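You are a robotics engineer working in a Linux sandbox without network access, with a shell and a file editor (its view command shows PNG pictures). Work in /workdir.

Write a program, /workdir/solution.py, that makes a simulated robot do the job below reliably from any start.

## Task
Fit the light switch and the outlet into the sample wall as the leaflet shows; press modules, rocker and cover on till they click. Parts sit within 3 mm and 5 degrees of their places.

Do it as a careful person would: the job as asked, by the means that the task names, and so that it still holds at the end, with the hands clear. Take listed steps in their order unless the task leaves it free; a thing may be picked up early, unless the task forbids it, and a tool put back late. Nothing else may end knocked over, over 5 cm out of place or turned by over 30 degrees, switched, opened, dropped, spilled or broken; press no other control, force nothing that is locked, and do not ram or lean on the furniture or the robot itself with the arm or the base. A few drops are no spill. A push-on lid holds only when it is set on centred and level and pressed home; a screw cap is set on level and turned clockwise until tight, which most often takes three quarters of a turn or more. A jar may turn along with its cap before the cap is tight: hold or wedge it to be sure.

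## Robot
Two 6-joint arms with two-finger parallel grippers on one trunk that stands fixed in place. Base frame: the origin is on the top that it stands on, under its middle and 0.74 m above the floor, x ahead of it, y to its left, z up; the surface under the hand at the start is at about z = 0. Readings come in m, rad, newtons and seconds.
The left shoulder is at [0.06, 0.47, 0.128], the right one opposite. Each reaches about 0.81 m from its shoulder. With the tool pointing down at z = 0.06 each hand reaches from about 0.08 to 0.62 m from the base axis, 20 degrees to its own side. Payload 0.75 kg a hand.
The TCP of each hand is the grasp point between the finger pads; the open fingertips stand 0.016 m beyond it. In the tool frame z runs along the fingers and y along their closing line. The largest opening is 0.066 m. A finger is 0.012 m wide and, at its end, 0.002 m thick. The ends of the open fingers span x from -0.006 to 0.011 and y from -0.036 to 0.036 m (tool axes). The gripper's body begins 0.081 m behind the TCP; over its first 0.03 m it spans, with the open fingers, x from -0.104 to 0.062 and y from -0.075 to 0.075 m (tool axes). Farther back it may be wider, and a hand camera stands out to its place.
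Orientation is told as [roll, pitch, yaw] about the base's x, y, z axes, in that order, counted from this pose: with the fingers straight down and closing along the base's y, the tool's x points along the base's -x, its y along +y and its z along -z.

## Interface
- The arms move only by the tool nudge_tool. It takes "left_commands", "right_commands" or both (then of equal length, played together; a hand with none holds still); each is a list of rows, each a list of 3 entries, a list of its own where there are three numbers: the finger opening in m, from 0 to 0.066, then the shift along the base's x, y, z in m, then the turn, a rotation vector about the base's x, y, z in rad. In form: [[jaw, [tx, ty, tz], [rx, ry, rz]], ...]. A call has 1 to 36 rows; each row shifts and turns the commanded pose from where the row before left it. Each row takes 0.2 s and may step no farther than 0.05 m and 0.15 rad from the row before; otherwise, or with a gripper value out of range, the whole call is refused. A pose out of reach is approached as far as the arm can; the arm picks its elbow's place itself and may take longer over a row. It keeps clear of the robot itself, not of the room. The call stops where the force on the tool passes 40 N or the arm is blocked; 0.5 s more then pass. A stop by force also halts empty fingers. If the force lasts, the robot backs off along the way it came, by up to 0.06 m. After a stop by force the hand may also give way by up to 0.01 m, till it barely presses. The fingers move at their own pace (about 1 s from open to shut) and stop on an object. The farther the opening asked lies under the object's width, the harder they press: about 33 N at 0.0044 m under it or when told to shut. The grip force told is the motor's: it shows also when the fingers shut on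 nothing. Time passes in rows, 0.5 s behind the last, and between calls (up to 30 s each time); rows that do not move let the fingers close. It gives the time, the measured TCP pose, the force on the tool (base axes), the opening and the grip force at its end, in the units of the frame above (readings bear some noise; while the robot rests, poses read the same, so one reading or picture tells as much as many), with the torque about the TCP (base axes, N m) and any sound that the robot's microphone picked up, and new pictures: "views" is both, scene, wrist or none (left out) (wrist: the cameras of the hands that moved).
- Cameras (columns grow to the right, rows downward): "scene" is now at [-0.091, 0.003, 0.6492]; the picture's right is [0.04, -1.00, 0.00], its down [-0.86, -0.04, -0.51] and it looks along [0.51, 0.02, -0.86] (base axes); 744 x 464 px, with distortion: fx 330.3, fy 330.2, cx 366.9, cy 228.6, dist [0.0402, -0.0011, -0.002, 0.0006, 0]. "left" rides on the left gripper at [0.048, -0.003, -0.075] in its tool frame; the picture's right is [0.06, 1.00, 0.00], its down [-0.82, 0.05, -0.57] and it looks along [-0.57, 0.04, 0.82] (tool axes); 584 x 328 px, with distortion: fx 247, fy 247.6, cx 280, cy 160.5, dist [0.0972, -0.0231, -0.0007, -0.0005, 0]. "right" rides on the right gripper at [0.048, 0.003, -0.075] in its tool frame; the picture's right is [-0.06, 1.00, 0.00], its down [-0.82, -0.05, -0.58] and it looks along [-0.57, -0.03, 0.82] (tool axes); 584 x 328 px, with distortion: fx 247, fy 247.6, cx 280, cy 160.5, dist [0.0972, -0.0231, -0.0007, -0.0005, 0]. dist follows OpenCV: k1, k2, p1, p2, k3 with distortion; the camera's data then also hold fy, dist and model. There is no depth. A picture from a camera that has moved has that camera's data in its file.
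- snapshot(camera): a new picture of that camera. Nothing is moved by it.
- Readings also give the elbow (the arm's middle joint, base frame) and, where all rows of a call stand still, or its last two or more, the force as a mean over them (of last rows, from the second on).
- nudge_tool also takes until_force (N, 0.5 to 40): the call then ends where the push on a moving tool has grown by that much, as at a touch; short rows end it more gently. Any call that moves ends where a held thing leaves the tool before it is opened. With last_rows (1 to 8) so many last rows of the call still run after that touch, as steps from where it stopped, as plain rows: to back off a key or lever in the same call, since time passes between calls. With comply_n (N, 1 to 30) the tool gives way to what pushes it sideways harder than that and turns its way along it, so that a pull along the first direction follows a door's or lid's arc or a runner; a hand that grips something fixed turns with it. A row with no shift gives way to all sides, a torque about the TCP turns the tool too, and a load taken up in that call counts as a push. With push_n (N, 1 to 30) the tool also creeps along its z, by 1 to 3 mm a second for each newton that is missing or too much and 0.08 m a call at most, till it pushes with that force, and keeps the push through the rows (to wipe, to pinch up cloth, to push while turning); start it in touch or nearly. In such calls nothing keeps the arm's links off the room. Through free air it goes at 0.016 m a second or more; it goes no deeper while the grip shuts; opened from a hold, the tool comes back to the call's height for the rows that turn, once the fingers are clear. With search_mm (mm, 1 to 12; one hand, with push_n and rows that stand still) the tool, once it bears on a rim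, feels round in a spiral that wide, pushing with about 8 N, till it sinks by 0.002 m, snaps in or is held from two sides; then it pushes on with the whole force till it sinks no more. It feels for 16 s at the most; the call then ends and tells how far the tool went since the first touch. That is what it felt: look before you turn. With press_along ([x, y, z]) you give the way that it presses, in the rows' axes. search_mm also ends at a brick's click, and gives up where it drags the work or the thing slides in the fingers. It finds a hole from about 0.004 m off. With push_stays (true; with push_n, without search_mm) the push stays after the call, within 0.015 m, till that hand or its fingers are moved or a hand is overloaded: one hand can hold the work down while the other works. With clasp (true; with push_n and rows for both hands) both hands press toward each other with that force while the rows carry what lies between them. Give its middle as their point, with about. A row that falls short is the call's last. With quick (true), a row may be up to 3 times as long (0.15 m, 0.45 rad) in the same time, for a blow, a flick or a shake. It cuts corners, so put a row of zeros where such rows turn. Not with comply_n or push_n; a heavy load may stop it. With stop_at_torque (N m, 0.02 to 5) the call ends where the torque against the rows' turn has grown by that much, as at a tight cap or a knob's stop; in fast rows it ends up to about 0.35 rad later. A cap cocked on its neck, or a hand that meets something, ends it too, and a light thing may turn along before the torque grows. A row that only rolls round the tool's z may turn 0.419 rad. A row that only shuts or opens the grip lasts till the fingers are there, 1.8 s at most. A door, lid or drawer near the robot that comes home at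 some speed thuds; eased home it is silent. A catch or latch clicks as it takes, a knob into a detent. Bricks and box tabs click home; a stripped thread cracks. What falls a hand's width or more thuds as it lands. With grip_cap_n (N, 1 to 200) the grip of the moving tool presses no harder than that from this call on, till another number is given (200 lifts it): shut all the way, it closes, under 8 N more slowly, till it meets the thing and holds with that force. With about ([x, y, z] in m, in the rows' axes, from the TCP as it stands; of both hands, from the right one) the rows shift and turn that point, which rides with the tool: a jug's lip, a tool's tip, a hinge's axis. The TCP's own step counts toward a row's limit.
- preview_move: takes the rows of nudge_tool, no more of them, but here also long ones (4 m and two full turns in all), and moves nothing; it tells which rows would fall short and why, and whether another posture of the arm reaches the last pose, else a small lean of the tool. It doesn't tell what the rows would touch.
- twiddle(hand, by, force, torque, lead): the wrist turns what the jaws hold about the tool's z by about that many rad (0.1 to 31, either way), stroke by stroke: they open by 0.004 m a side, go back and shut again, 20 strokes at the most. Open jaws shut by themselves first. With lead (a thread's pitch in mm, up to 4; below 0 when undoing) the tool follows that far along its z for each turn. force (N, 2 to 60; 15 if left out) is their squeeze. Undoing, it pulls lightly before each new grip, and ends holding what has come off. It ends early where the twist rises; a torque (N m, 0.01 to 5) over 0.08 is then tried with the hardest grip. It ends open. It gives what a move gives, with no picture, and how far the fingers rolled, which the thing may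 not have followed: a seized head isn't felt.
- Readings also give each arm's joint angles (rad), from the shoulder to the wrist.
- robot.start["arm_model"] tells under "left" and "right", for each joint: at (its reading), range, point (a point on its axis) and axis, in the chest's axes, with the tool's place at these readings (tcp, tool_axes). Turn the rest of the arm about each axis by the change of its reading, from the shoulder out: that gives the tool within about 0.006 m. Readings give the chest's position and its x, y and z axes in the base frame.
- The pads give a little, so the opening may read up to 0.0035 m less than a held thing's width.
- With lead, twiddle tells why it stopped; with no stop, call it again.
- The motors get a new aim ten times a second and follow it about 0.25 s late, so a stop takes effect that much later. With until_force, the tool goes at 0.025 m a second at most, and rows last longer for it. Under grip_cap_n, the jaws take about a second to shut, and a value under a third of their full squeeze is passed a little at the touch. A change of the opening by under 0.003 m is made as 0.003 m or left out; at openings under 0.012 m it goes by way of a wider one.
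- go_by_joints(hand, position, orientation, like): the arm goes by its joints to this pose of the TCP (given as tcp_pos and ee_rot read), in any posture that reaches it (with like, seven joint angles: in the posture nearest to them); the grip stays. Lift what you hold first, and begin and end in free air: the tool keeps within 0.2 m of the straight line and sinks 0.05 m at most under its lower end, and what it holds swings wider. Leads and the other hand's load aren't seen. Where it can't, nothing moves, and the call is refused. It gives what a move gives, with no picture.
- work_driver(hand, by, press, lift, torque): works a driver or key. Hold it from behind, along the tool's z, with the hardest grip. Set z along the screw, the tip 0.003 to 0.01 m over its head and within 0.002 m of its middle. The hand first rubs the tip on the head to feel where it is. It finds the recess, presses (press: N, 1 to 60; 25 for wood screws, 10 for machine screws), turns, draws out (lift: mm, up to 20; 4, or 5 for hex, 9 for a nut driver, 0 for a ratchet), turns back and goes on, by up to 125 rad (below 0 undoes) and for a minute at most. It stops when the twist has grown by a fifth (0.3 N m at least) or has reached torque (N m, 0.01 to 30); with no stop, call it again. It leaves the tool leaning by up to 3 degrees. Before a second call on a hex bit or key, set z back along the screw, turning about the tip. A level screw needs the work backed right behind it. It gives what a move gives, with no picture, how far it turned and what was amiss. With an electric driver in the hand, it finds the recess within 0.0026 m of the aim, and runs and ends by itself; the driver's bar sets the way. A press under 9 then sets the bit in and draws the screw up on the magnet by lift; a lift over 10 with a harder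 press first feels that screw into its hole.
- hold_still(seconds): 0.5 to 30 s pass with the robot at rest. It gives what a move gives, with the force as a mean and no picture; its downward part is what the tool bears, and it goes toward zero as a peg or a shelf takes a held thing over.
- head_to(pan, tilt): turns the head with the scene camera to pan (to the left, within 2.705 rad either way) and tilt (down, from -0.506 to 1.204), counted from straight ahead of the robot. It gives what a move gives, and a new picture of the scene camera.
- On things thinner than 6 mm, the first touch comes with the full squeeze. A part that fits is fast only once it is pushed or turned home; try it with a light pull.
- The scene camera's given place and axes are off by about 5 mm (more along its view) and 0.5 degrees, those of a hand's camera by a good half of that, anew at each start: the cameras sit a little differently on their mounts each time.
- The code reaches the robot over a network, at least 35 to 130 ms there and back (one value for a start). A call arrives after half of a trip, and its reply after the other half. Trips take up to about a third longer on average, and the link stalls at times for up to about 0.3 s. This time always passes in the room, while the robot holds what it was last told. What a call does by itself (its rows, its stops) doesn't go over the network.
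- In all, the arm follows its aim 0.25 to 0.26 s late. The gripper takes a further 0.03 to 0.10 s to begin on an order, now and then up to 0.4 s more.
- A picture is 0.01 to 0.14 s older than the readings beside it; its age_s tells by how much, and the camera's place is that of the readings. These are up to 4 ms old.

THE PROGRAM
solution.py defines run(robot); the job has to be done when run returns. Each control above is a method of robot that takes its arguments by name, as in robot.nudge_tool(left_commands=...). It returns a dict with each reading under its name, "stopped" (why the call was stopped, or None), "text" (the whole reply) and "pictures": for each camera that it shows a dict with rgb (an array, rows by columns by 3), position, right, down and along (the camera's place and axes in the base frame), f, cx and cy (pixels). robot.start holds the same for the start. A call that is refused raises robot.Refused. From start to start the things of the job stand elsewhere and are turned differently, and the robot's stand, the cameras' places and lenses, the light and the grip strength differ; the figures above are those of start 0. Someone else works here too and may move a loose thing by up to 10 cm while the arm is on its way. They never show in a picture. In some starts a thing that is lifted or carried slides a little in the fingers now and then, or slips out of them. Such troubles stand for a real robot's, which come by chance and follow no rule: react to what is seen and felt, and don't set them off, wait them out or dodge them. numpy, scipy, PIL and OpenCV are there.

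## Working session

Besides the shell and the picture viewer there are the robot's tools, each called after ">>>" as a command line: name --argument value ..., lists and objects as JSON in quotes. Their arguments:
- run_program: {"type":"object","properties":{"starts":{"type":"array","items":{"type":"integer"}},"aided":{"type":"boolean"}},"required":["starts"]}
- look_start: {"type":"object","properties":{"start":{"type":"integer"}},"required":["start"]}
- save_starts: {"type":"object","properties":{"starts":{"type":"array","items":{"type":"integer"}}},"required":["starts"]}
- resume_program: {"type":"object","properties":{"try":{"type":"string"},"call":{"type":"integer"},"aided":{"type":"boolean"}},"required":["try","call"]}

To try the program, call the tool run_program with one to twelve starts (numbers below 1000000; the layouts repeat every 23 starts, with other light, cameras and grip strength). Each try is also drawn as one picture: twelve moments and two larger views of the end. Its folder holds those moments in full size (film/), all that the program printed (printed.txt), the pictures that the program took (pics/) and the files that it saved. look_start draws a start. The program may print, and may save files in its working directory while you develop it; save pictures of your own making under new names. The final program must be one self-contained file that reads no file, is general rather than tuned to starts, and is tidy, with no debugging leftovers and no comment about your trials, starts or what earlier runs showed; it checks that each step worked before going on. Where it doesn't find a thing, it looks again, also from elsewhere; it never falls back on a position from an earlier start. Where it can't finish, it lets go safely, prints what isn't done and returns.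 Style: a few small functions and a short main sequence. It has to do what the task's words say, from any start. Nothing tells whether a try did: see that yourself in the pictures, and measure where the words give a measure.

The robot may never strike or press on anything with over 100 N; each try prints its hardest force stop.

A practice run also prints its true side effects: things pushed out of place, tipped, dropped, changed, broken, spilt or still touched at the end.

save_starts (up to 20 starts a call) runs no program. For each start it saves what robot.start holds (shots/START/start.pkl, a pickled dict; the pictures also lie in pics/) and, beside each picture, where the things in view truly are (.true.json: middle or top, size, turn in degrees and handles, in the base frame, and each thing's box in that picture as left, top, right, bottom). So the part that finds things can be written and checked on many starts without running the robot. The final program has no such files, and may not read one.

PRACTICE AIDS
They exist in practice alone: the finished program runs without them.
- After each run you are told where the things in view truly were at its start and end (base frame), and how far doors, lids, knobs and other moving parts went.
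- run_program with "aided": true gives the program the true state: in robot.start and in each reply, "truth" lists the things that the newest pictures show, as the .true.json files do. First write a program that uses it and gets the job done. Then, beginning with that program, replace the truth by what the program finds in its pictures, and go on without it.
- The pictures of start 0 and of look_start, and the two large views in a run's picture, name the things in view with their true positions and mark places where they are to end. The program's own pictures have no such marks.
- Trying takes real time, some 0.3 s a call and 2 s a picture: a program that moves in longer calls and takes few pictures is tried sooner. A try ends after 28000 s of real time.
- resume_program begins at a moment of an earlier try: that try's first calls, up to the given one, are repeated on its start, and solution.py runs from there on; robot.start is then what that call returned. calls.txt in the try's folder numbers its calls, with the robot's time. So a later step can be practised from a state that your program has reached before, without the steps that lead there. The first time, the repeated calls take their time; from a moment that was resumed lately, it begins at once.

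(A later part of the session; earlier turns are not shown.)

```bash
cd /workdir && cat src/c_hand.py src/d_bench.py
```

```text
# ---------------------------------------------------------------- moving
# A hand's pose is that of the point between its fingertips, with z up the fingers,
# y along their closing line and the camera on the side of -x.

TIP = pose((-0.0045, 0, -0.0153))
OPEN = 0.066
HAND_LENGTH = 0.2153                                    # from the fingertips to the wrist
LONGEST = 0.596                                         # from the shoulder to the wrist, with the elbow still bent
REACH = 0.588                                           # the same, at which an arm still works well
JOINTS = [0, 1, 3, 4, 5, 6]                             # the joints that move
SHOULDER, WRIST = 1, [3, 4, 5]                          # of these, the ones that move finely
FINE = [SHOULDER, *WRIST]
FRICTION = np.array([4.5, 7, 7.5, 1, 1, 3]) * 1e-3      # rad by which a joint trails its command
STIFFNESS = np.array([43, 265, 227, 78, 37, 10])        # N m per rad


class Arm:
    """Geometry of one arm."""

    def __init__(self, start, side):
        model, chest = start["arm_model"][side], start["chest position"]
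        self.rest = np.array(model["at"])[JOINTS]
        self.pivots = np.array(model["point"])[JOINTS] + chest
        self.axes = np.array(model["axis"])[JOINTS]
        self.axes /= norm(self.axes, axis=1, keepdims=True)
        axes = Rotation.from_matrix(np.transpose(model["tool_axes"]) * (-1, 1, -1))
        self.rest_pose = pose(np.add(model["tcp"], chest), turn=axes.as_rotvec()) @ TIP
        self.shoulder = self.pivots[1]

    def chain(self, angles):
        """The hand's pose at these joint angles, and how it changes with each."""
        T, pivots, axes = np.eye(4), [], []
        for pivot, axis, change in zip(self.pivots, self.axes, angles - self.rest):
            pivots.append(apply(T, pivot))
            axes.append(T[:3, :3] @ axis)
            T = T @ pose(pivot, turn=axis * change) @ pose(-pivot)
        T = T @ self.rest_pose
        return T, np.c_[np.cross(axes, T[:3, 3] - pivots), axes].T

    def solve(self, goal, angles):
        for _ in range(6):
            T, slopes = self.chain(angles)
            error = difference(T, goal)
            if norm(error) < 1e-5:
                break
            step = np.linalg.solve(slopes.T @ slopes + 1e-5 * np.eye(6), slopes.T @ error)
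            angles = angles + step * min(1, 0.4 / norm(step))
            angles[2] = max(angles[2], 0.3)
        return angles

    def span(self, T):
        """From the shoulder to the wrist, with the hand at T."""
        return (T @ up(HAND_LENGTH))[:3, 3] - self.shoulder

    def within_reach(self, T):
        """The pose T, drawn toward the shoulder if the arm would have to straighten for it."""
        span = self.span(T)
        share = min(np.sqrt(LONGEST ** 2 - span[2] ** 2) / norm(span[:2]), 1)
        return pose((share - 1) * span * (1, 1, 0)) @ T

    def bearing(self, position):
        return np.arctan2(position[1] - self.shoulder[1], position[0] - self.shoulder[0])

    def twist(self, T):
        return wrap(yaw_of(T) - self.bearing(T[:3, 3]))

    def strain(self, T):
        """How awkward the low pose T is: too far, too near the arm's foot, twisted, tilted, or in line with the arm."""
        away, twist = (T[:3, 3] - self.shoulder) * (1, 1, 0), abs(self.twist(T))
        too_far = max(norm(self.span(up(0.025) @ T)) - REACH, 0)
        too_near = max(0.148 + 0.052 * min(twist, 1) - norm(away), 0)
        in_line = max(-T[:3, 2] @ away / norm(away) - 0.35, 0)
        return 1000 * (too_far + too_near) + 40 * in_line + 0.2 * twist + (tilt_of(T) / (30 * DEG)) ** 2

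    def path(self, start, goal, step):
        """Poses along a straight line, turning the way that keeps the wrist off its end stop."""
        ends = [np.r_[T[:3, 3], self.twist(T), turn_of(pose(yaw=-yaw_of(T)) @ T)] for T in (start, goal)]
        change = ends[1] - ends[0]
        turn = change[3] + self.bearing(goal[:3, 3]) - self.bearing(start[:3, 3])
        count = int(max(norm(change[:3]) / step, np.hypot(turn, norm(change[4:])) / 0.1)) + 1
        return [pose(p[:3], p[3] + self.bearing(p)) @ pose(turn=p[4:])
                for p in np.linspace(*ends, count + 1)[1:]]


class Hand(Arm):
    def __init__(self, robot, side):
        super().__init__(robot.start, side)
        self.robot, self.side = robot, side
        self.error = np.zeros(6)        # true pose against the read one
        self.wall_error = None          # the same when it was last over the wall
        self.lead = np.zeros(6)         # command against the joints
        self.opening, self.view, self.mount = OPEN, None, None
        self.part, self.held = None, None       # what it holds, and where
        self.clicks = 0                         # catches heard to take, less those heard to let go
        self.read(robot.start)

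    def read(self, reply):
        self.reply = reply
        turn = Rotation.from_euler("xyz", reply[f"{self.side}_ee_rot"]).as_rotvec()
        self.reading = pose(reply[f"{self.side}_tcp_pos"], turn=turn) @ TIP
        self.angles = self.solve(self.reading, np.array(reply[f"{self.side}_joint angles"])[JOINTS])
        self.width = reply[f"{self.side}_grip_width"]
        self.load = reply.get(f"{self.side}_mean force", reply[f"{self.side}_force"])[2]
        self.clicks += str(reply.get("heard")).count("snap") - str(reply.get("heard")).count("pop")
        if reply.get("heard") or reply.get("stopped"): note("  !!", self.side, reply.get("heard"), reply.get("stopped"), reply["clock"]) #D
        if self.side in reply["pictures"] and self.mount is not None:
            self.view = View(reply["pictures"][self.side], self.pose @ self.mount)
            self.mask_fingers()

    @property
    def pose(self):
        return displaced(self.reading, self.error)

    @property
    def cargo(self):
        """Pose of the held part, or of the empty hand."""
        return self.pose @ self.held if self.part else self.pose

    def correct(self, seen, known):
        """Learn where the hand truly is from a thing that is seen off its known pose."""
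        self.error = difference(self.reading, known @ inv(seen) @ self.pose)
        self.view.pose = self.pose @ self.mount

    def calibrate(self):
        """Find the camera's true place on the hand from the fingertips in its newest picture."""
        view, edges = View(self.reply["pictures"][self.side]), finger_edges(self.width)
        guess = search_edges(view, edges, self.reading, span=8, rise=10)[0]
        fit = fit_edges(view, edges, guess, (3, 3, 3, 0.3, 0.3, 0.3))
        note('calibrate', self.side, fit.share) #D
        if fit.share > 0.8:
            self.mount = inv(fit.pose) @ view.pose

    def mask_fingers(self):
        y = self.width / MM / 2
        tip = [(-5, y, 0), (5, y, 0), (-5, y + 1.6, 0), (-17, y + 26, 60), (26, y + 5, 60), (26, y + 26, 60)]
        root = [(-14, y + 14, 45), (-14, y + 70, 45), (60, y + 70, 75), (60, y + 6, 75), (21, y + 4, 45)]
        for corners in (tip, root):
            for side in (1, -1):
                self.view.ignore(self.pose, np.array(corners) * (1, side, 1) * MM)

    def rows(self, commands):
        """Rows that go through these joint commands, split where a step is too long."""
        poses, rows = [self.chain(angles)[0] @ inv(TIP) for angles in commands], []
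        for step in map(difference, poses, poses[1:]):
            count = int(max(norm(step[:3]) / 0.048, norm(step[3:]) / 0.145)) + 1
            rows += [[self.opening, (step[:3] / count).tolist(), (step[3:] / count).tolist()]] * count
        return rows

    def send(self, commands, look=False, pause=0, slack=FRICTION):
        """Take the command through these joint angles; a lead beyond `slack` counts as sag."""
        rows = self.rows([self.angles + self.lead, *commands])
        rows += [[self.opening, [0.0] * 3, [0.0] * 3]] * max(pause, look)
        aim = commands[-1] if commands else self.angles + self.lead
        for first in range(0, len(rows), 36):
            views = "wrist" if look and first + 36 >= len(rows) else "none"
            try:
                self.read(self.robot.nudge_tool(**{f"{self.side}_commands": rows[first:first + 36]}, views=views))
            except self.robot.Refused as refusal:
                raise Trouble(f"a move was refused: {refusal}")
            if self.reply["stopped"]:
                self.lead = np.zeros(6)
                raise Stopped(self.reply["stopped"])
        self.lead = np.clip(aim - self.angles, -slack, slack)

    def plan(self, goals, step=0.03):
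        """Joint commands that lead through the goals, each joint ahead by as much as it trails."""
        commands, angles, lead, here = [], self.angles, self.lead, self.reading
        for goal in goals:
            goal = displaced(goal, -self.error)
            for point in self.path(here, goal, step):
                change = self.solve(self.within_reach(point), angles) - angles
                ahead = np.where(abs(change) > 0.003, np.sign(change) * FRICTION, np.clip(lead, -FRICTION, FRICTION))
                if not commands and norm(ahead - lead) > 0.005:
                    commands.append(angles + 0.8 * ahead + 0.2 * lead)
                angles, lead = angles + change, ahead
                commands.append(angles + lead)
            here = goal
        return commands

    def reaches(self, goal):
        """Whether the robot would let the hand come down to this pose."""
        goal = displaced(goal, -self.error)
        way = [self.reading, *self.path(self.reading, up(0.1) @ goal, 0.1)[2::3], up(0.1) @ goal, goal @ up(-0.005)]
        way = [T @ inv(TIP) for T in way]
        rows = [[OPEN, step[:3].tolist(), step[3:].tolist()] for step in map(difference, way, way[1:])]
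        return "every row is in reach" in self.robot.preview_move(**{f"{self.side}_commands": rows})["text"]

    def move(self, *goals, look=False, step=0.03):
        self.send(self.plan(goals, step), look)

    def look(self):
        self.send([], look=True)

    def grip(self, opening):
        self.opening = float(min(opening, OPEN))
        self.send([], pause=2)

    def miss(self, goal):
        """Shift and turn that the held part, or the empty hand, still needs to be at the goal."""
        return difference(self.cargo, goal)

    def carry(self, *goals, **options):
        self.move(*[goal @ inv(self.held) if self.part else goal for goal in goals], **options)

    def fine(self, shift, turn):
        """Changes of the shoulder and the wrist that shift the cargo and turn it about the upright."""
        slopes, change = self.chain(self.angles)[1], np.zeros(6)
        slopes[:3] += np.cross(slopes[3:].T, self.cargo[:3, 3] - self.pose[:3, 3]).T
        change[FINE] = np.linalg.solve(slopes[[0, 1, 2, 5]][:, FINE], [*shift, turn])
        return change

    def trim(self, goal, sink=0.0):
        """Take out a small error with the wrist and sink with the shoulder; the other joints move in jerks."""
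        miss = self.miss(goal)
        change = self.fine((*0.7 * miss[:2], -sink), miss[5])
        lead = self.lead + change
        lead[WRIST] = np.clip(lead[WRIST], -0.02, 0.02)
        if sink:
            way = np.sign(change[SHOULDER])
            lead[SHOULDER] = way * max(FRICTION[SHOULDER], way * self.lead[SHOULDER]) + change[SHOULDER]
        self.send([self.angles + lead], slack=np.inf)

    def bend(self, force):
        """Change of the joints' commands that makes the fingertips push with this force where they are."""
        return np.dot(force, self.chain(self.angles)[1][:3]) / STIFFNESS

    def wiggle(self, push, sink):
        """Push harder sideways by this force, and sway the wrist to all sides while the shoulder sinks."""
        phase = np.arange(12) * np.pi / 6
        sways = np.c_[np.sin(3 * phase), np.sin(2 * phase), np.sin(4 * phase)] * (2.8 * MM, 2.8 * MM, 0.7 * DEG)
        sways = [*sways, np.zeros(3)]
        self.send([self.angles + self.lead + self.bend(push) + self.fine((*sway[:2], -down), sway[2])
                   for sway, down in zip(sways, np.linspace(0, sink, len(sways)))], slack=np.inf)

    def settle(self, goal, sideways=0.7 * MM, upright=2.5 * MM):
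        """Bring the held part, or the empty hand, to the goal by the readings."""
        for attempt in range(9):
            miss = self.miss(goal)
            if attempt < 6 and (abs(miss[2]) > upright or norm(miss[:2]) > 3 * MM or norm(miss[3:5]) > 1.1 * DEG):
                self.carry(goal, step=0.008)
            elif norm(miss[:2]) > sideways or abs(miss[5]) > 0.35 * DEG:
                self.trim(goal)
            else:
                break
        note("    settle", attempt, self.miss(goal) * U) #D

    def press(self, force):
        """Bear down with this force, or until something clicks."""
        clicks = self.clicks
        for _ in range(3):
            if self.clicks > clicks or self.load > force - 2:
                break
            bend = self.bend((0, 0, self.load - force))
            self.send([self.angles + self.lead + bend * share for share in np.arange(1, 6) / 5], pause=3, slack=np.inf)
            note("    press", force, round(self.load, 1), self.reply[self.side + "_force"], self.cargo[:3, 3] * 1e3, turn_of(pose(yaw=-yaw_of(self.cargo)) @ self.cargo) / DEG, self.clicks) #D

    def ease(self):
        self.send([self.angles + self.lead * share for share in (0.6, 0.3, 0)])

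# ---------------------------------------------------------------- the table

TRAVEL = 0.12           # height of the empty fingertips on their way
CARRY = 0.085           # height of a part's foot on its way
FLIP_LEAN, FLIP_TILT = 35, -78      # degrees: the hand's lean on a part that is upside down, and when it lets go
TRIES = 12              # fresh beginnings of a step before it is given up
PANS = (0.0, 0.6, -0.6)
LOOKOUTS = ((0.32, 0.08), (0.17, 0.15), (0.3, 0.3))     # of the left hand; the right one's are opposite


def gap(points, T, half):
    """Level distance of points from a box's footprint; below 0 inside it."""
    return (abs(apply(inv(T), points)[..., :2]) - np.array(half) * MM).max(-1)


def footprint(T, back, front, side):
    """Points that fill a level rectangle, given in mm about the pose T."""
    x, y = np.meshgrid(np.linspace(-back, front, 9), np.linspace(-side, side, 17))
    return apply(T, np.c_[x.ravel(), y.ravel(), 0 * x.ravel()] * MM)


BODY = np.vstack([footprint(up(z), 62, front, 75) for z, front in ((0.096, 104), (0.126, 104), (0.25, 62))])


def lookouts(hand):
    return [pose((x, y * np.sign(hand.shoulder[1]), 0.2)) for x, y in LOOKOUTS]


def on_table(T):
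    return T[2, 3] < 0.02 and tilt_of(T) < 10 * DEG


def has_tumbled(face, T):
    return face in BACKS or tilt_of(T) > 30 * DEG


class Bench:
    """The robot's hands, and what is known of the things on the table."""

    def __init__(self, robot):
        self.robot = robot
        self.hands = [Hand(robot, side) for side in ("left", "right")]
        self.worker = None      # the hand that was last at work on the wall
        self.wall = None        # pose of the wall's top
        self.loose = {}         # where the loose parts were last seen; one that is upside down goes by its back
        self.misses = {face: [] for face in PARTS + BACKS}      # where they were looked for in vain
        self.handled = set()
        self.released = None    # where the fingers last parted from a thing
        self.fitted = []        # parts in their seats
        self.silent = []        # of these, the ones that would not click
        self.scene = None       # the last survey's picture
        self.clutter = None     # where the table is neither bare nor taken by a known thing

    @property
    def clicks_due(self):
        expected = sum(bool(part.press_at) and part not in self.silent for part in self.fitted)
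        return expected > sum(hand.clicks for hand in self.hands)

    def is_missing(self, part):
        return part not in self.fitted and not any(face in self.loose for face in part.faces)

    def forget(self, part):
        self.misses[part].append(self.loose.pop(part))

    def seat(self, part):
        return self.wall @ pose(np.array(part.seat) * MM)

    def obstacles(self, part):
        """All known things but this part, with their poses."""
        things = [(WALL, self.wall), *self.loose.items(), *[(other, self.seat(other)) for other in self.fitted]]
        return [(thing, T) for thing, T in things if thing is not part]

    def park(self, hand):
        rest = pose((0.3, 0.85 * hand.shoulder[1], 0.24))
        if norm(hand.miss(rest)[:3]) > 0.04:
            hand.move(levelled(hand.pose, max(hand.pose[2, 3], TRAVEL)), rest)

    def other(self, hand):
        return self.hands[1 - self.hands.index(hand)]

    def make_way(self, hand):
        self.park(self.other(hand))

    def survey(self, pan=0.0):
        """Look at the whole table with the arms out of the way."""
        for hand in self.hands:
            self.park(hand)
        self.scene = view = View(self.robot.head_to(pan=pan, tilt=1.1)["pictures"]["scene"])
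        if self.wall is None:
            score, guess = spot(view, WALL, WALL_HEIGHT)
            if score < 0.3:
                return
            self.wall = levelled(track(view, WALL, guess, (8, 8, 1, 0.3, 0.3, 3)).pose, WALL_HEIGHT)
        before, self.loose = self.loose, {}
        self.spot_parts(view, before)
        if self.clutter is None:
            wood = colour_maps(view, view.pixels(up(0), TABLE))["wood"]
            self.clutter = (wood < 0.5) & (gap(TABLE, self.wall, WALL.half) > 0.05)
            for part, T in self.loose.items():
                self.clutter &= gap(TABLE, T, part.half) > 0.035
            self.clutter[[0, -1]] = self.clutter[:, [0, -1]] = True

    def stranger(self, part):
        """Where the last survey shows something new on the table that may be this part, if anywhere."""
        for thing, T in self.obstacles(part):
            self.scene.ignore(T, thing.corners)
        at = self.scene.pixels(up(0), TABLE)
        new = (colour_maps(self.scene, at)["wood"] < 0.5) & (self.scene.lookup(self.scene.blind, at) == 0)
        new &= cv2.blur(self.clutter * 1.0, (7, 7)) < 0.01
        score = cv2.blur(new * 1.0, (15, 15)) * np.exp(-(norm(TABLE - self.released[:3, 3], axis=-1) / 0.35) ** 2)
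        place = TABLE.reshape(-1, 3)[score.argmax()]
        note("  stranger", round(score.max(), 2), place * 1e3) #D
        return pose(place + 0.03 * (self.scene.pose[:3, 3] - place)) if score.max() > 0.25 else None

    def spot_parts(self, view, before=()):
        """Note the missing parts that this picture shows flat on the table, rather where they were before."""
        free = (gap(TABLE, self.wall, WALL.half) > 0.015) & (norm(TABLE, axis=-1) > 0.075)
        for hand in self.hands:
            free &= norm((TABLE - hand.shoulder)[..., :2], axis=-1) > 0.11
        for part in filter(self.is_missing, PARTS):
            likely = 1.0 * (free & (sum(gap(TABLE, T, (20, 20)) < 0 for T in self.misses[part]) < 2))
            if part in before:
                likely *= 1 + 0.5 * (gap(TABLE, before[part], (20, 20)) < 0)
            if part in self.handled:
                likely *= cv2.blur(self.clutter * 1.0, (15, 15)) < 0.4
            score, T = spot(view, part, likely=likely)
            note("spot", part.name, round(float(score), 2), T is not None and T[:2, 3] * 1e3) #D
            if score > 0.4:
                self.loose[part] = T

    def clutter_at(self, points):
        cells = np.clip((points - TABLE[0, 0])[:, :2] / CELL, 0, np.array(TABLE.shape[1::-1]) - 1).astype(int)
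        return self.clutter[cells[:, 1], cells[:, 0]].mean()

    def clearance(self, T, opening, part):
        """Level gap between the fingers at pose T and the things beside a part."""
        gaps = []
        for thing, place in self.obstacles(part):
            depth = (place[2, 3] - T[2, 3]) / MM + thing.top
            if depth > -2:
                fingers = footprint(T, 5 + 0.2 * depth, 5 + 0.35 * depth, opening / MM / 2 + 2 + 0.45 * depth)
                gaps.append(gap(fingers, place, thing.half).min())
        return min(gaps, default=1.0)

    def headroom(self, T):
        """Least height of the gripper's body, with the hand at T, over the table and the things on it."""
        points = apply(T, BODY)
        tops = [(gap(points, place, thing.half) < 0.015) * (place[2, 3] + thing.top * MM)
                for thing, place in self.obstacles(None)]
        return (points[:, 2] - np.max(tops, 0)).min()

    def outward(self, T):
        """Level direction that leads from T straight away from the wall, or from an arm's foot if one is near."""
        for hand in self.hands:
            away = (T[:3, 3] - hand.shoulder) * (1, 1, 0)
            if norm(away) < 0.21:
                return away / norm(away)
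        local = (inv(self.wall) @ T)[:2, 3]
        axis = np.argmax(abs(local) - np.array(WALL.half) * MM)
        return self.wall[:3, axis] * np.sign(local[axis])

    def way_out(self, part, T):
        """Shift that draws a part from under the wall's overhang, if it lies there."""
        outline = footprint(T, part.half[0], part.half[0], part.half[1])
        distance = 0.0
        while on_table(T) and gap(outline + distance * self.outward(T), self.wall, WALL.half).min() < 0.008:
            distance += 0.004
        return distance * self.outward(T)

    def grasp(self, hand, part, T):
        """The hand's best pose on a part that lies at T, its opening, and how far the part has to be dragged first."""
        drags = (0, 0.02, 0.03, 0.04, 0.06) if on_table(T) else (0,)
        leans = (0, 20, 35, 50, 60) if has_tumbled(part, T) else (0,) if on_table(T) else (0, 10, -10, 20, -20)
        best_lean = FLIP_LEAN if part in BACKS else 0
        options = []
        for quarter, drag, lean in product(range(4), drags, leans):
            width = part.grip_widths[quarter % 2] * MM
            depth = part.grip_z + 6.5 * abs(np.sin(lean * DEG))
            grasp = pose((0, 0, depth * MM), quarter * QUARTER) @ pose(turn=(0, lean * DEG, 0))
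            opening = min(width + 0.014, OPEN)
            there = pose(drag * self.outward(T)) @ T @ grasp
            if width and abs(hand.twist(there)) < 160 * DEG:
                level = levelled(there, there[2, 3])
                cost = (200 * max(0.012 - self.clearance(level, opening, part), 0)
                        + 1000 * max(0.015 - self.headroom(there), 0) + hand.strain(there)
                        + 10 * self.clutter_at(footprint(level, 85, 115, 85)) + 0.25 * (quarter % 2)
                        + 150 * tilt_of(there) * self.clutter_at(apply(there, BODY))
                        + 1.8 * (drag > 0) + 20 * drag + 8 * (lean != best_lean) + 0.03 * abs(lean))
                options.append((cost, there, grasp, opening, drag))
        options.sort(key=lambda option: option[0])
        if options[0][0] > 6: note("  grasp cost", round(options[0][0], 1)) #D
        if options[0][0] > 35:
            self.forget(part)
            raise Trouble(f"there is no room to take hold of the {part.name}")
        return next((option for option in options if option[0] < 20 and hand.reaches(option[1])), options[0])[2:]

    def stretch(self, hand, part, T):
        """How far the arm must stretch to carry a part over the place T."""
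        return norm(hand.span(up(CARRY - T[2, 3]) @ T @ up(part.grip_z * MM)))

    def nearest_hand(self, part, *places):
        return min(self.hands, key=lambda hand: max(self.stretch(hand, part, T) for T in places))

    def crowding(self, part, T, margin):
        """How badly a part at T, with a margin in mm round it, would crowd the other things."""
        area = footprint(T, part.half[0] + margin, part.half[0] + margin, part.half[1] + margin)
        room = min(gap(area, place, thing.half).min() for thing, place in self.obstacles(part))
        return 100 * max(0.02 - room, 0) + 10 * self.clutter_at(area)

    def relay_place(self, part):
        """A bare place on the table that both hands reach."""
        def cost(T):
            stretch = max(self.stretch(hand, part, T) for hand in self.hands)
            return (self.crowding(part, T, 15) + 200 * max(stretch - REACH + 0.01, 0) + stretch
                    + 5 * self.clutter_at(footprint(T, 110, 110, 110)))

        return min((pose((x, y, 0), yaw_of(self.wall)) for x in np.arange(0.12, 0.36, 0.01)
                    for y in np.arange(-0.12, 0.121, 0.01)), key=cost)

    def tipping_place(self, hand, tilted):
        """A bare place on the table beside which there is room for the hand, tilted so and across its arm."""
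        def cost(T):
            return (self.crowding(hand.part, T, 45) + 200 * max(0.01 - self.headroom(T @ tilted), 0)
                    + 10 * self.clutter_at(apply(T @ tilted, BODY)) + 10 * self.clutter_at(footprint(T, 140, 140, 140))
                    + 0.1 * abs(hand.bearing(T[:3, 3])))

        return min((pose(hand.shoulder * (1, 1, 0), bearing * DEG) @ pose((distance, 0, 0), twist)
                    for bearing in range(-100, 101, 5) for distance in (0.27, 0.3, 0.34, 0.38, 0.42)
                    for twist in (QUARTER, -QUARTER)), key=cost)
```

```bash
cd /workdir && cat src/e_steps.py
```

```text
# ---------------------------------------------------------------- looking

def key_share(fit, part):
    return fit.share_of(slice(-sum(map(len, part.key)), None), 8)


def merit(fit, part):
    return fit.share + key_share(fit, part)


def see_wall(bench, hand, span=6, cover=None):
    """Learn from the newest picture where the hand truly is over the wall."""
    cover = (hand.part, hand.cargo) if hand.part else cover
    doubt = (8, 8, 6, 2.5, 2.5, 4) if span > 6 else (2, 2, 2, 0.7, 0.7, 1)
    wall = wall_with([part for part in bench.fitted if not cover or part is not cover[0]])
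    fit = track(hand.view, wall, bench.wall, doubt, span, cover=cover)
    note("  wall", round(fit.share, 2), fit.seen.sum(), difference(bench.wall, fit.pose) * U, fit.spread * U) #D
    if fit.share < 0.5 and fit.share_of(slice(len(WALL.rim[0])), 130) < 0.7:
        raise Trouble("the wall is not seen from the hand")
    hand.correct(fit.pose, bench.wall)
    hand.wall_error = hand.error


def see_loose(bench, hand, part, span, turns=(0,)):
    """Where the part lies in the hand's newest picture, turned by one of the turns."""
    guess = bench.loose[part]
    low = on_table(guess)
    options = (dict(doubt=(6, 6, 5, 1.5, 1.5, 5)) if low else
               dict(doubt=(6, 6, 6, 7, 7, 6), rise=span // 3, turn=span // 2, on_wood=False))
    cover = (WALL, bench.wall) if gap(guess[:3, 3], bench.wall, WALL.half) > 0 else None
    fits = [track(hand.view, part, guess @ pose(yaw=turn), span=span, cover=cover, **options) for turn in turns]
    fit = max(fits, key=lambda f: merit(f, part))
    note("  see", part.name, [(round(float(f.share), 2), round(float(key_share(f, part)), 2)) for f in fits], difference(guess, fit.pose) * U) #D
    clear = part in BACKS or all(key_share(fit, part) - key_share(f, part) > 0.3 for f in fits if f is not fit)
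    if fit.share < (0.65 if low or part in BACKS else 0.55) or not clear:
        bench.forget(part)
        raise Trouble(f"the {part.name} is not where it was seen")
    bench.loose[part] = fit.pose
    if on_table(fit.pose) and tilt_of(fit.pose) < 7 * DEG:
        bench.loose[part] = levelled(fit.pose, 0)
        hand.correct(fit.pose, bench.loose[part])
    return bench.loose[part]


def see_held(hand, on_wood=False):
    """Where the part sits in the fingers in the newest picture; it may have slid."""
    fits = []
    for lean in (0, 8, -8):
        guess = hand.pose @ pose(turn=(0, lean * DEG, 0)) @ hand.held
        fits.append(track(hand.view, hand.part, guess, (1.5, 1.5, 2, 2, 2, 1.5), 4, 8, 2, on_wood=on_wood))
        if fits[-1].share > 0.7:
            break
    fit = max(fits, key=lambda f: f.share)
    note("  held", round(fit.share, 2), difference(hand.held, inv(hand.pose) @ fit.pose) * U, (inv(hand.pose) @ fit.pose)[:3, 3] * 1e3) #D
    if fit.share < 0.5:
        raise Trouble(f"the {hand.part.name} is not seen in the fingers")
    hand.held = inv(hand.pose) @ fit.pose


def overlook(bench, hand, distance=0.1):
    """Look at the whole wall with the empty hand, from this far before its middle."""
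    side = np.sign(hand.shoulder[1])
    bench.make_way(hand)
    hand.opening = OPEN
    if hand.wall_error is not None:
        hand.error = hand.wall_error
    hand.move(levelled(hand.pose, max(hand.pose[2, 3], TRAVEL)),
              bench.wall @ pose((-distance * side, 0, 0.075), np.pi * (side < 0)), look=True)
    see_wall(bench, hand, span=26)


def wall_tour(bench):
    """Take pictures of the wall from both ends; yield the hand that took each."""
    for hand, distance in product(sorted(bench.hands, key=lambda hand: norm(hand.span(bench.released))), (0.1, 0.17)):
        overlook(bench, hand, distance)
        yield hand


def round_tour(bench, place):
    """Take slanting pictures of a place on the table from all free sides; yield the hand that took each."""
    hand = min(bench.hands, key=lambda hand: norm(hand.span(place)))
    hand.error, hand.opening = hand.wall_error, OPEN
    inward = np.arctan2(*-bench.outward(place)[1::-1])
    for turn in (0, 45, 90, 135, 180, -45, -90, -135):
        T = pose((*place[:2, 3], TRAVEL), inward + turn * DEG) @ pose((-0.125, 0, 0))
        clutter = [bench.clutter_at(apply(step, BODY)) for step in [hand.pose, *hand.path(hand.pose, T, 0.03)]]
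        note("  tour", turn, round(hand.twist(T) / DEG), round(hand.strain(T)), np.array([clutter[0], max(clutter), clutter[-1]])) #D
        if abs(hand.twist(T)) < 165 * DEG and hand.strain(T) < 40 and max(clutter) <= max(clutter[0], 0.1):
            hand.move(T, look=True)
            yield hand


def sightings(bench, view, face, middle, spread):
    """Good fits of a face that lies anyhow within a region, in plain view and not where another part is."""
    for guess, turn in product(hunt(view, face, middle, spread), face.turns):
        fit = track(view, face, guess @ pose(yaw=turn), (5, 5, 6, 7, 7, 6), on_wood=False)
        centre = (fit.pose @ up(face.top * MM / 2))[:3, 3]
        if (min(fit.share, key_share(fit, face)) > (0.72 if face in BACKS else 0.58)
                and tilt_of(fit.pose) < (45 if face in BACKS else 100) * DEG
                and all(abs(apply(inv(middle), centre)) < np.add(spread, 0.008))
                and view.lookup(view.blind, view.pixels(fit.pose, face.edges()[:, :3])).mean() < 0.4
                and all(gap(centre, T, other.half) > -0.008 for other, T in bench.loose.items() if other is not FRAME)):
            yield fit


def search(bench, part, tour, middle, spread):
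    """Look through a region until the part is plainly seen; give the finds as (merit, face, pose, hand)."""
    finds = []
    for hand in tour:
        for face in part.faces:
            for fit in sightings(bench, hand.view, face, middle, spread):
                misses = sum(norm(difference(T, fit.pose)[:3]) < 0.03 for T in bench.misses[face])
                finds.append((merit(fit, face) - 0.2 * misses, face, fit.pose, hand))
        note("  hunt", [(round(float(m), 2), f.name, T[:3, 3] * 1e3, round(tilt_of(T) / DEG)) for m, f, T, _ in sorted(finds, key=lambda f: -f[0])[:1]]) #D
        if any(find[0] > 1.75 for find in finds):
            break
    return finds


def recover(bench, part):
    """Look for a part that has left the fingers: on the wall, in its seat, or wherever something new is on the table."""
    finds = search(bench, part, wall_tour(bench), bench.wall @ up(0.013), (0.13, 0.085, 0.024))
    if all(find[0] < 1.5 for find in finds):
        bench.survey()
        if part in bench.loose and not bench.misses[part]:
            return
        bench.loose.pop(part, None)
        place = bench.stranger(part)
        spread = 0.1 if place is None else 0.025 + part.half[0] * MM / 2
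        place = levelled(bench.released if place is None else place, 0.018)
        finds += search(bench, part, round_tour(bench, place), place, (spread, spread, 0.024))
    if finds:
        _, face, T, hand = max(finds, key=lambda find: find[0])
        off = inv(bench.seat(part)) @ T
        if face is part and norm(off[:3, 3]) < 6 * MM and abs(wrap(yaw_of(off), np.pi)) < 5 * DEG:
            bench.fitted.append(part)
            bench.worker = hand
        else:
            bench.loose[face] = T


def seek(bench, part):
    """Look for a missing part, at last with the head turned several ways and then from above."""
    if bench.is_missing(part) and not bench.handled.isdisjoint(part.faces):
        recover(bench, part)
    for pan in PANS:
        if bench.is_missing(part):
            bench.survey(pan)
    for hand in bench.hands:
        for lookout in lookouts(hand):
            if bench.is_missing(part):
                bench.make_way(hand)
                hand.move(lookout, look=True)
                bench.spot_parts(hand.view)
    if bench.is_missing(part):
        bench.misses[part].clear()
        raise Trouble(f"the {part.name} is not in sight")


def prepare(bench):
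    """Find the wall, and let each hand learn where its camera sits and the way to the wall."""
    for hand in bench.hands:
        for lookout in [None, *lookouts(hand)[::-1]]:
            if hand.mount is None:
                if lookout is not None:
                    hand.move(lookout, look=True)
                hand.calibrate()
        if hand.mount is None:
            raise Trouble(f"the {hand.side} camera does not show the fingertips")
    bench.wall = None
    for pan in PANS:
        if bench.wall is None:
            bench.survey(pan)
    if bench.wall is None:
        raise Trouble("the wall is not in sight")
    for hand in bench.hands:
        overlook(bench, hand)


# ---------------------------------------------------------------- picking

def inspect(bench, hand, part):
    """Take a close look at a loose part, from another height after each miss."""
    T = bench.loose[part]
    grasp = bench.grasp(hand, part, T)[0]
    distance = (0.07, 0.09, 0.055)[len(bench.misses[part]) % 3]
    above = T @ grasp @ pose((-0.01, 0, (part.top - part.grip_z) * MM + distance))
    hand.opening = OPEN
    if not on_table(T):
        hand.error = hand.wall_error
    hand.move(levelled(hand.pose, max(hand.pose[2, 3], TRAVEL)), levelled(above, max(above[2, 3], TRAVEL)), above,
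              look=True)
    return see_loose(bench, hand, part, 26, part.turns)


def drag_clear(bench, hand, part):
    """Put the closed fingertips on a part that has no room for the hand round it, and drag it into the open."""
    T = bench.loose[part]
    drag, outward = bench.grasp(hand, part, T)[2], bench.outward(T)
    touch = pose(T[:3, 3] + 0.012 * outward + (0, 0, part.top * MM), hand.bearing(T[:3, 3]))
    hand.opening = 0.002
    hand.move(levelled(touch, hand.pose[2, 3]), up(0.012) @ touch, step=0.015)
    lower(hand, touch, 3 - part.top, firmness=4)
    hand.move(pose(drag * outward - (0, 0, 0.005)) @ hand.pose, step=0.005)
    note("  dragged", drag, hand.miss(touch) * U, hand.reply[hand.side + "_force"]) #D
    let_go(bench, hand, 0)
    bench.loose[part] = pose(drag * outward) @ T


def close_at(hand, goal):
    """Shut the fingers at the goal; where they have sunk too deep by then, take hold anew."""
    opening = hand.opening
    for lift in (0, 1, 2):
        if lift:
            hand.grip(opening)
        hand.settle(goal @ up(lift * MM), 1.5 * MM, 1.2 * MM)
        hand.grip(0)
        if hand.miss(goal)[2] < 1.8 * MM:
            break
        note("  REGRIP", hand.miss(goal) * U) #D


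def pick(bench, hand, part):
    bench.make_way(hand)
    T = inspect(bench, hand, part)
    for _ in range(2):
        if bench.grasp(hand, part, T)[2]:
            drag_clear(bench, hand, part)
            T = inspect(bench, hand, part)
    grasp, hand.opening, _ = bench.grasp(hand, part, T)
    over = up((part.top - part.grip_z + 9) * MM / np.cos(tilt_of(grasp)))
    hand.move(T @ grasp @ up(0.045) @ over, T @ grasp @ over, look=True)
    T = see_loose(bench, hand, part, 10)
    hand.settle(T @ grasp @ over, 1 * MM, 4 * MM)
    hand.move(T @ grasp @ up(0.002), step=0.005, look=True)
    T = see_loose(bench, hand, part, 4)
    close_at(hand, T @ grasp)
    bench.handled.add(part)
    del bench.loose[part]
    width = part.grip_widths[round(yaw_of(grasp) / QUARTER) % 2] * MM
    note("  width", hand.width, width, hand.miss(T @ grasp) * U) #D
    if abs(hand.width + 0.001 - width) > 0.003:
        raise Trouble(f"the fingers missed the {part.name}")
    hand.part, hand.held = part, pose((inv(hand.pose) @ T)[:3, 3] * (1, 0, 1), turn=-turn_of(grasp))
    way_out = bench.way_out(part, T)
    note("  way out", way_out * 1e3) #D
    drawn = [pose(way_out + (0, 0, 0.002)) @ hand.pose] if way_out.any() else []
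    hand.move(*drawn, pose(way_out + (0, 0, 0.02)) @ hand.pose, step=0.01, look=True)
    see_held(hand, on_wood=on_table(T))


def let_go(bench, hand, room=11):
    """Take the load off, open the fingers by `room` mm and draw them straight up."""
    hand.ease()
    bench.released, hand.part = hand.cargo, None
    hand.grip(hand.width + room * MM)
    hand.move(up(0.038) @ hand.pose, step=0.008)


def nearest_turn(hand, T):
    """Of a place and the same turned by half, the one that is easier for the wrist."""
    return min((T, T @ pose(yaw=np.pi)), key=lambda S: abs(hand.twist(S @ inv(hand.held))))


def put_down(bench, hand):
    """Set the held part on the table where both hands reach it."""
    part = hand.part
    place = nearest_turn(hand, bench.relay_place(part))
    hand.carry(levelled(hand.cargo, CARRY), up(CARRY) @ place, up(0.022) @ place)
    lower(hand, place, -15, firmness=5, step=4 * MM)
    let_go(bench, hand)
    bench.loose[part] = place


def tip_out(bench, hand):
    """Turn the held part as far toward right side up as the hand can, and let it go just over a bare place."""
    lean = round(tilt_of(hand.held) / DEG)
    tilt = FLIP_TILT if hand.part in BACKS and lean > FLIP_LEAN - 8 else min(lean, FLIP_LEAN)
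    tilted = pose(turn=(0, tilt * DEG, 0))
    lowest = apply(tilted, np.vstack([BODY, apply(hand.held, hand.part.corners)]))[:, 2].min()
    tilted = up(0.012 - lowest) @ tilted
    goal = bench.tipping_place(hand, tilted) @ tilted
    note("  tip", lean, tilt, goal[:3, 3] * 1e3, round(hand.twist(goal) / DEG), bench.headroom(goal)) #D
    hand.move(up(0.14 - hand.pose[2, 3]) @ hand.pose, levelled(goal, 0.14), up(0.08) @ goal)
    hand.move(goal, step=0.01)
    let_go(bench, hand)
    hand.move(up(0.14 - hand.pose[2, 3]) @ hand.pose, levelled(hand.pose, 0.14))


def set_right(bench, part):
    """Find a part and, as long as it lies on its side or upside down, pick it up and turn it."""
    for _ in range(5):
        seek(bench, part)
        tumbled = [face for face in part.faces if face in bench.loose and has_tumbled(face, bench.loose[face])]
        if not tumbled:
            return
        hand = bench.nearest_hand(tumbled[0], bench.loose[tumbled[0]])
        pick(bench, hand, tumbled[0])
        tip_out(bench, hand)
    raise Trouble(f"the {part.name} does not stay right side up")


def fetch(bench, part):
    """Get the part into a hand that reaches its seat, by way of the other hand if need be."""
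    places = bench.loose[part], bench.seat(part)
    hand = bench.nearest_hand(part, *places)
    note("fetch", part.name, hand.side, np.array([bench.stretch(hand, part, T) for T in places]), hand.reply["clock"]) #D
    if max(bench.stretch(hand, part, T) for T in places) > REACH:
        giver, hand = (bench.nearest_hand(part, T) for T in places)
        if giver is not hand or not on_table(places[0]):
            pick(bench, giver, part)
            put_down(bench, giver)
    pick(bench, hand, part)
    return hand


# ---------------------------------------------------------------- fitting

def height(hand, seat):
    return -hand.miss(seat)[2] / MM


def line_up(bench, hand, goal):
    """Bring the held part to the goal over the wall, going by the pictures."""
    for _ in range(4):
        hand.settle(goal, 1.2 * MM)
        hand.look()
        see_held(hand)
        see_wall(bench, hand)
        note("    off", hand.miss(goal) * U) #D
        if norm(hand.miss(goal)[:2]) < 2 * MM and abs(height(hand, goal)) < 3.5:
            break
    hand.settle(goal, 0.6 * MM, 4 * MM)


def lower(hand, goal, floor, firmness=8, step=2 * MM):
    """Sink in small steps, keeping to the goal's axis, until `floor` mm over it or until held up."""
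    stalls = 0
    while height(hand, goal) > floor and hand.load < firmness + 12 and stalls < (2 if hand.load > firmness else 7):
        before = height(hand, goal)
        hand.trim(goal, sink=step)
        stalls = stalls + 1 if before - height(hand, goal) < 0.5 else 0
        note("    lower", hand.miss(goal) * U, hand.reply[hand.side + "_force"], round(hand.lead[1] * 1e3)) #D


def leaning(hand, seat):
    """Pose in which the held part is lowered to its seat, and the way that it is then pushed.

    It starts short of the seat and is pushed away from the shoulder, where a loaded arm drifts anyway.
    """
    part = hand.part
    way = np.sign((seat[:3, 3] - hand.shoulder) @ seat[:3, :3]) * (1, 1, 0)
    slope = way[:2] * part.lean * DEG
    return seat @ pose(-1.4 * MM * way * bool(part.push), turn=(slope[1], -slope[0], 0)), seat[:3, :3] @ way / norm(way)


def work_in(hand, seat):
    """Dip the part's low corner into the opening, then push and wiggle until the rest follows."""
    part, (leant, way) = hand.part, leaning(hand, seat)
    inside = part.entry - part.depth
    lower(hand, leant, part.entry + 1.3 if part.push else inside, firmness=3)
    if height(hand, seat) > inside:
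        hand.trim(seat)
    for turn in range(8):
        if height(hand, seat) <= inside or hand.load > 10 or norm(hand.miss(seat)[:2]) > 4 * MM:
            break
        hand.wiggle(way * part.push * (turn < 4), sink=1.5 * MM)
        note("    wiggle", (inv(seat) @ hand.cargo)[:3, 3] * 1e3, turn_of(inv(seat) @ hand.cargo) / DEG, way @ seat[:3, :3], hand.reply[hand.side + "_force"], round(hand.lead[1] * 1e3)) #D
    return height(hand, seat) < part.entry - part.depth / 2


def insert(bench, hand):
    """Set the held part into its opening; where it catches on the rim, lift it and try again."""
    part = hand.part
    seat = nearest_turn(hand, bench.seat(part))
    start = up(part.hover * MM) @ leaning(hand, seat)[0]
    hand.carry(levelled(hand.cargo, max(hand.cargo[2, 3], CARRY)))
    hand.error = hand.wall_error
    hand.carry(levelled(seat, CARRY), look=True)
    see_held(hand)
    see_wall(bench, hand, span=12)
    for _ in range(5):
        hand.carry(start, step=0.006)
        line_up(bench, hand, start)
        if work_in(hand, seat):
            return seat
        note("CAUGHT", part.name, hand.miss(seat) * U) #D
        hand.ease()
        hand.move(up(0.008) @ hand.pose, step=0.004)
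    raise Trouble(f"the {part.name} does not go into its opening")


def press_home(bench, hand, seat):
    """Go down until held up, then press ever harder while a click is due."""
    lower(hand, seat, -3)
    with suppress(Stopped):
        for force in range(10, 26 if hand.part else 36, 5):
            if bench.clicks_due:
                hand.press(force)


def place(bench, part):
    """Bring the part to its seat; a module is pressed home while it is still held."""
    hand = bench.worker = fetch(bench, part)
    seat = insert(bench, hand)
    if part in (SWITCH, OUTLET):
        hand.carry(up(0.004) @ seat, step=0.005)
    bench.fitted.append(part)
    if part in (SWITCH, OUTLET):
        press_home(bench, hand, seat)
    let_go(bench, hand, part.room)


def look_at_seat(bench, part, distance):
    """Bring an empty hand over a fitted part, see where it truly is, and give that hand."""
    seat, hand = bench.seat(part), bench.worker
    if bench.stretch(hand, part, seat) > REACH and hand is not bench.nearest_hand(part, seat):
        hand = bench.worker = bench.other(hand)
        overlook(bench, hand)
    above = pose((*seat[:2, 3], WALL_HEIGHT + distance), yaw_of(hand.pose))
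    hand.opening = OPEN
    hand.move(levelled(hand.pose, above[2, 3]), above, look=True)
    see_wall(bench, hand, span=8, cover=(part, seat))
    return hand


def check_seat(bench, part):
    """Make sure that the part lies in its seat; if not, it counts as loose again."""
    seat = bench.seat(part)
    for distance in (0.05, 0.07):
        view = look_at_seat(bench, part, distance).view
        fit = track(view, replace(part, foot=()), seat, (3, 3, 4, 3, 3, 3), span=6, rise=8, on_wood=False)
        off = difference(seat, fit.pose)
        note("  check", part.name, round(fit.share, 2), off * U, fit.spread * U) #D
        if fit.share > 0.55 and norm(off[:2]) < 2.5 * MM and off[2] < part.entry * MM / 2 and norm(off[3:]) < 2.8 * DEG:
            return
    bench.fitted.remove(part)
    if fit.share > 0.55:
        bench.loose[part] = fit.pose
    raise Trouble(f"the {part.name} is not in its seat")


def press_on(bench, part):
    """Press on a fitted part with the fingertips."""
    hand = look_at_seat(bench, part, 0.04)
    top = pose(bench.seat(part)[:3, 3], yaw_of(hand.pose)) @ up(part.press_at[1] * MM)
    hand.opening = part.press_at[0] * MM
    hand.settle(up((part.top - part.press_at[1] + 9) * MM) @ top, 1 * MM, 2.5 * MM)
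    press_home(bench, hand, top)
    hand.ease()
    hand.move(levelled(hand.pose, WALL_HEIGHT + 0.045), step=0.01)


def fit_part(bench, part):
    """Fit a part and press it till it clicks, and with it any that has come loose again."""
    set_right(bench, part)
    if part not in bench.fitted:
        place(bench, part)
    if part is FRAME or bench.clicks_due:
        check_seat(bench, part)
    uppermost = {other.seat[0]: other for other in bench.fitted if other.press_at}.values()
    for other in 2 * sorted(uppermost, key=lambda other: other is not part):
        if bench.clicks_due:
            press_on(bench, other)
    if bench.clicks_due:
        bench.silent.append(part)
    note("FITTED", part.name, bench.clicks_due, [hand.clicks for hand in bench.hands]) #D


# ---------------------------------------------------------------- the job

def free_hands(bench):
    """Put down what is still held, and raise the open hands."""
    for hand in bench.hands:
        if hand.part:
            hand.grip(0)
        if hand.part and hand.part not in bench.fitted and hand.width > 0.008:
            (tip_out if hand.part in BACKS or tilt_of(hand.held) > 25 * DEG else put_down)(bench, hand)
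        elif hand.part or hand.pose[2, 3] < CARRY:
            if hand.part: note("DROPPED", hand.part.name, hand.cargo[:3, 3] * 1e3) #D
            let_go(bench, hand, hand.part.room if hand.part else 4)
            hand.move(levelled(hand.pose, max(hand.pose[2, 3], TRAVEL)))


def persist(bench, step, *arguments):
    """Do a step, beginning afresh with free hands after each trouble; tell whether it worked."""
    for _ in range(TRIES):
        try:
            free_hands(bench)
            step(bench, *arguments)
            return True
        except Trouble as trouble:
            print(f"Trouble: {trouble}")
    return False


def withdraw(bench):
    for hand in bench.hands:
        bench.park(hand)


def run(robot):
    bench = Bench(robot)
    done = []
    if persist(bench, prepare):
        done = list(takewhile(lambda part: persist(bench, fit_part, part), PARTS))
    persist(bench, withdraw)
    undone = [part.name for part in PARTS if part not in done or part in bench.silent]
    print("Not fitted or not clicked home: " + ", ".join(undone) if undone else "All parts are fitted and home.")
```

```bash
cd /workdir && cat dev/pics.py dev/show.py dev/sum.sh dev/build.sh; grep -n "wall\|Trouble\|fetch" runs/035_start41/notes.txt | cut -c1-200 | head -60
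```

```text
# pics.py run n a:b -> raw pictures with the best logged fit
from common import *
L,V=load(sys.argv[1]); sel=[]
for a in sys.argv[2:]:
    sel+=list(range(int(a.split(':')[0]),int(a.split(':')[-1])+1))
ims=[]; sc=float(os.environ.get('SC',0.9))
for n in sel:
    es=[e for e in L if e['n']==n and e['thing']!='wall']
    if n not in V: continue
    e=max(es or [e for e in L if e['n']==n],key=lambda e:e['found'].sum()/max(e['seen'].sum(),60)); v=view_of(e,V)
    im=draw(v,V[n],[] if os.environ.get('RAW') else [(e['edges'],e['pose'],e['seen'],e['found'])],sc,False); im=(255*(im/255)**.75).astype(np.uint8)
    cv2.putText(im,f"{n} {e['thing'][:14]} {e['found'].sum()/max(e['seen'].sum(),30):.2f} z{e['pose'][2,3]*1e3:.0f} t{tilt_of(e['pose'])/DEG:.0f}",(4,16),0,.5,(0,255,255),1); ims.append(im)
cv2.imwrite('dev/a.png',grid(ims,int(os.environ.get('COLS',3))))
# show.py run [view numbers | a:b] -> dev/a.png
from common import *
L,V=load(sys.argv[1]); ns=sorted({e['n'] for e in L})
if len(sys.argv)==2:
    for n in ns: print(n,[(e['thing'][:6],round(float(e['found'].sum()/max(e['seen'].sum(),30)),2)) for e in L if e['n']==n])
    sys.exit()
sel=[]
for a in sys.argv[2:]:
    if ':' in a: lo,hi=map(int,a.split(':')); sel+=[n for n in ns if lo<=n<=hi]
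    else: sel.append(int(a))
ims=[]
for n in sel:
    es=[e for e in L if e['n']==n]; last={}
    for e in es:
        if e['thing'] not in last or e['found'].sum()>=last[e['thing']]['found'].sum()*0.9: last[e['thing']]=e
    v=view_of(es[-1],V); fits=[(e['edges'],v.pose@inv(e['cam'])@e['pose'],e['seen'],e['found']) for e in last.values()]
    sc=float(os.environ.get('SC',1.5))
    im=draw(v,V[n],[] if os.environ.get('RAW') else fits,sc,blind=not os.environ.get('RAW')); cv2.putText(im,str(n),(4,16),0,.6,(0,255,255),1); ims.append(im)
cv2.imwrite('dev/a.png',grid(ims,int(os.environ.get('COLS',2))))
#!/bin/bash
# sum.sh RUN -> short account of each try
for d in /workdir/runs/$1_*; do echo "== $(basename $d) $(grep -c '^' $d/calls.txt) calls $(tail -1 $d/calls.txt | cut -d' ' -f2)s $(tail -1 $d/notes.txt | cut -d' ' -f2-)"; grep -h "Trouble\|REGRIP\|CAUGHT\|DROPPED\|force on the\|blocked\|pop\|thud\|Not fitted\|Error" $d/notes.txt $( [ -s $d/notes.txt ] || echo $d/printed.txt) | grep -v "^\[[0-9]*\]   !!.*left the\|Trouble: stopped.*left the" | cut -c1-${W:-130}; done
#!/bin/bash
# build.sh [experiment]  -> solution.py with dev logging ; build.sh final -> clean
cd /workdir
if [ "$1" = final ]; then cat src/[a-z]_*.py | grep -v '#D$' > solution.py; else cat src/[a-z]_*.py $1 dev/hook.py > solution.py; fi
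python3 -m py_compile solution.py
8:[4]   wall 0.37 443 [-14.08 -11.11   4.32   0.87   4.51  -0.4 ] [0.21 0.14 0.29 0.27 0.17 0.1 ]
9:[4] Trouble: the wall is not seen from the hand
15:[6]   wall 0.84 448 [-11.65 -11.66  10.44  -4.59   2.76   2.48] [0.13 0.07 0.13 0.14 0.07 0.05]
16:[7]   wall 0.9 442 [ 1.75 -4.34 -3.73 -2.19 -3.21  1.73] [0.1  0.07 0.12 0.14 0.07 0.05]
17:[7] fetch switch module left [0.33 0.47] 31.0
27:[12]   wall 0.88 123 [0.32 1.23 1.66 0.29 0.32 0.09] [0.28 0.15 0.15 0.23 0.11 0.1 ]
30:[13]   wall 0.92 157 [ 0.34 -0.35  0.08  0.08 -0.13  0.26] [0.17 0.11 0.1  0.17 0.06 0.09]
45:[13] fetch outlet module left [0.43 0.53] 85.2
55:[18]   wall 0.75 44 [ 0.5  13.58  1.13  0.11  0.64 -0.6 ] [0.27 1.52 0.56 2.17 0.64 0.34]
58:[19]   wall 0.3 87 [ 0.11 -0.36 -0.19 -0.04 -0.01  0.19] [0.5  0.57 0.23 0.66 0.42 0.32]
59:[19] Trouble: the wall is not seen from the hand
68:[19] fetch outlet module left [0.49 0.53] 119.9
78:[24]   wall 0.7 46 [ 0.05 12.11 -0.74 -0.13  0.03 -0.22] [0.36 1.57 0.6  2.38 0.65 0.33]
81:[25]   wall 0.35 88 [-0.2   0.89 -0.12  0.04 -0.06  0.38] [0.46 0.56 0.27 0.66 0.43 0.32]
82:[25] Trouble: the wall is not seen from the hand
87:[25] fetch outlet module left [0.49 0.53] 154.2
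97:[30]   wall 0.93 28 [  0.36 -11.99   0.33   0.07   0.26   0.2 ] [8.   1.61 0.3  2.45 0.64 0.33]
100:[31]   wall 0.34 89 [-0.17  1.32  0.19 -0.04 -0.02  0.3 ] [0.43 0.58 0.24 0.66 0.43 0.32]
101:[31] Trouble: the wall is not seen from the hand
109:[31] fetch outlet module left [0.49 0.53] 186.5
119:[36]   wall 0.72 46 [-0.16 12.51  0.33  0.15 -0.03 -0.06] [0.3  1.59 0.57 2.41 0.62 0.32]
122:[37]   wall 0.4 80 [-0.01 -5.41 -0.56 -0.07 -0.03  0.42] [0.49 0.55 0.21 0.66 0.43 0.32]
123:[37] Trouble: the wall is not seen from the hand
131:[37] fetch outlet module left [0.49 0.53] 226.8
141:[42]   wall 0.78 46 [-0.25 12.14 -0.41 -0.12 -0.04  0.03] [0.26 1.43 0.56 2.12 0.63 0.32]
144:[43]   wall 0.4 89 [-0.04  1.83 -0.7  -0.05 -0.06  0.37] [0.4  0.56 0.27 0.67 0.44 0.32]
145:[43] Trouble: the wall is not seen from the hand
147:[43] fetch outlet module left [0.49 0.53] 262.3
157:[48]   wall 0.72 46 [ 0.07  2.52 -0.25  0.03 -0.19  0.19] [0.52 1.57 0.43 2.35 0.6  0.31]
160:[49]   wall 0.4 90 [-0.01 -0.71 -0.42 -0.06 -0.01  0.19] [0.38 0.56 0.27 0.67 0.43 0.31]
161:[49] Trouble: the wall is not seen from the hand
162:[49] fetch outlet module left [0.49 0.53] 294.5
172:[54]   wall 0.64 45 [-0.23  1.11 -0.11  0.   -0.01  0.13] [0.45 1.63 0.4  2.44 0.61 0.32]
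175:[55]   wall 0.41 88 [-0.13 -1.83 -0.38 -0.06 -0.01  0.11] [0.39 0.56 0.26 0.67 0.43 0.31]
176:[55] Trouble: the wall is not seen from the hand
177:[55] fetch outlet module left [0.49 0.53] 326.7
187:[60]   wall 0.9 27 [  0.35 -12.02   0.15  -0.11   0.08  -0.19] [8.   1.62 0.3  2.45 0.64 0.34]
190:[61]   wall 0.42 89 [-0.17  3.96 -0.19 -0.03 -0.02  0.21] [0.39 0.53 0.29 0.61 0.43 0.32]
191:[61] Trouble: the wall is not seen from the hand
193:[61] fetch outlet module left [0.49 0.53] 364.1
203:[66]   wall 0.72 46 [-0.41 10.77  0.12  0.07 -0.44 -0.11] [0.34 1.52 0.52 2.26 0.61 0.31]
206:[67]   wall 0.41 87 [ 0.03 -0.57 -0.52 -0.08  0.01  0.46] [0.41 0.55 0.25 0.67 0.45 0.33]
207:[67] Trouble: the wall is not seen from the hand
209:[67] fetch outlet module left [0.49 0.53] 399.4
219:[72]   wall 0.67 45 [-0.05 12.17 -0.05 -0.11  0.1   0.06] [0.46 1.6  0.59 2.42 0.66 0.34]
222:[73]   wall 0.42 86 [-0.   -1.47 -0.67 -0.02  0.05  0.39] [0.44 0.55 0.25 0.66 0.44 0.32]
223:[73] Trouble: the wall is not seen from the hand
225:[73] fetch outlet module left [0.49 0.53] 429.3
235:[78]   wall 0.9 27 [ 0.29 -8.   -0.11  0.06 -0.02  0.18] [8.   1.63 0.34 2.45 0.63 0.33]
238:[79]   wall 0.4 90 [-0.38  0.32 -0.48 -0.08  0.01  0.2 ] [0.4  0.56 0.27 0.67 0.44 0.32]
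239:[79] Trouble: the wall is not seen from the hand
240:[79] fetch outlet module left [0.49 0.53] 461.5
250:[84]   wall 0.73 44 [-0.59 12.51  0.01 -0.09 -0.35 -0.07] [0.31 1.49 0.64 2.17 0.73 0.37]
253:[85]   wall 0.55 89 [-0.23  2.66 -0.51 -0.02 -0.57  0.32] [0.35 0.42 0.27 0.48 0.44 0.31]
256:[85] Trouble: stopped in row 2 (left hand): the force on the tool passed its limit at 40 N (the readings are from after the stop); the commanded pose is now the measured one
```

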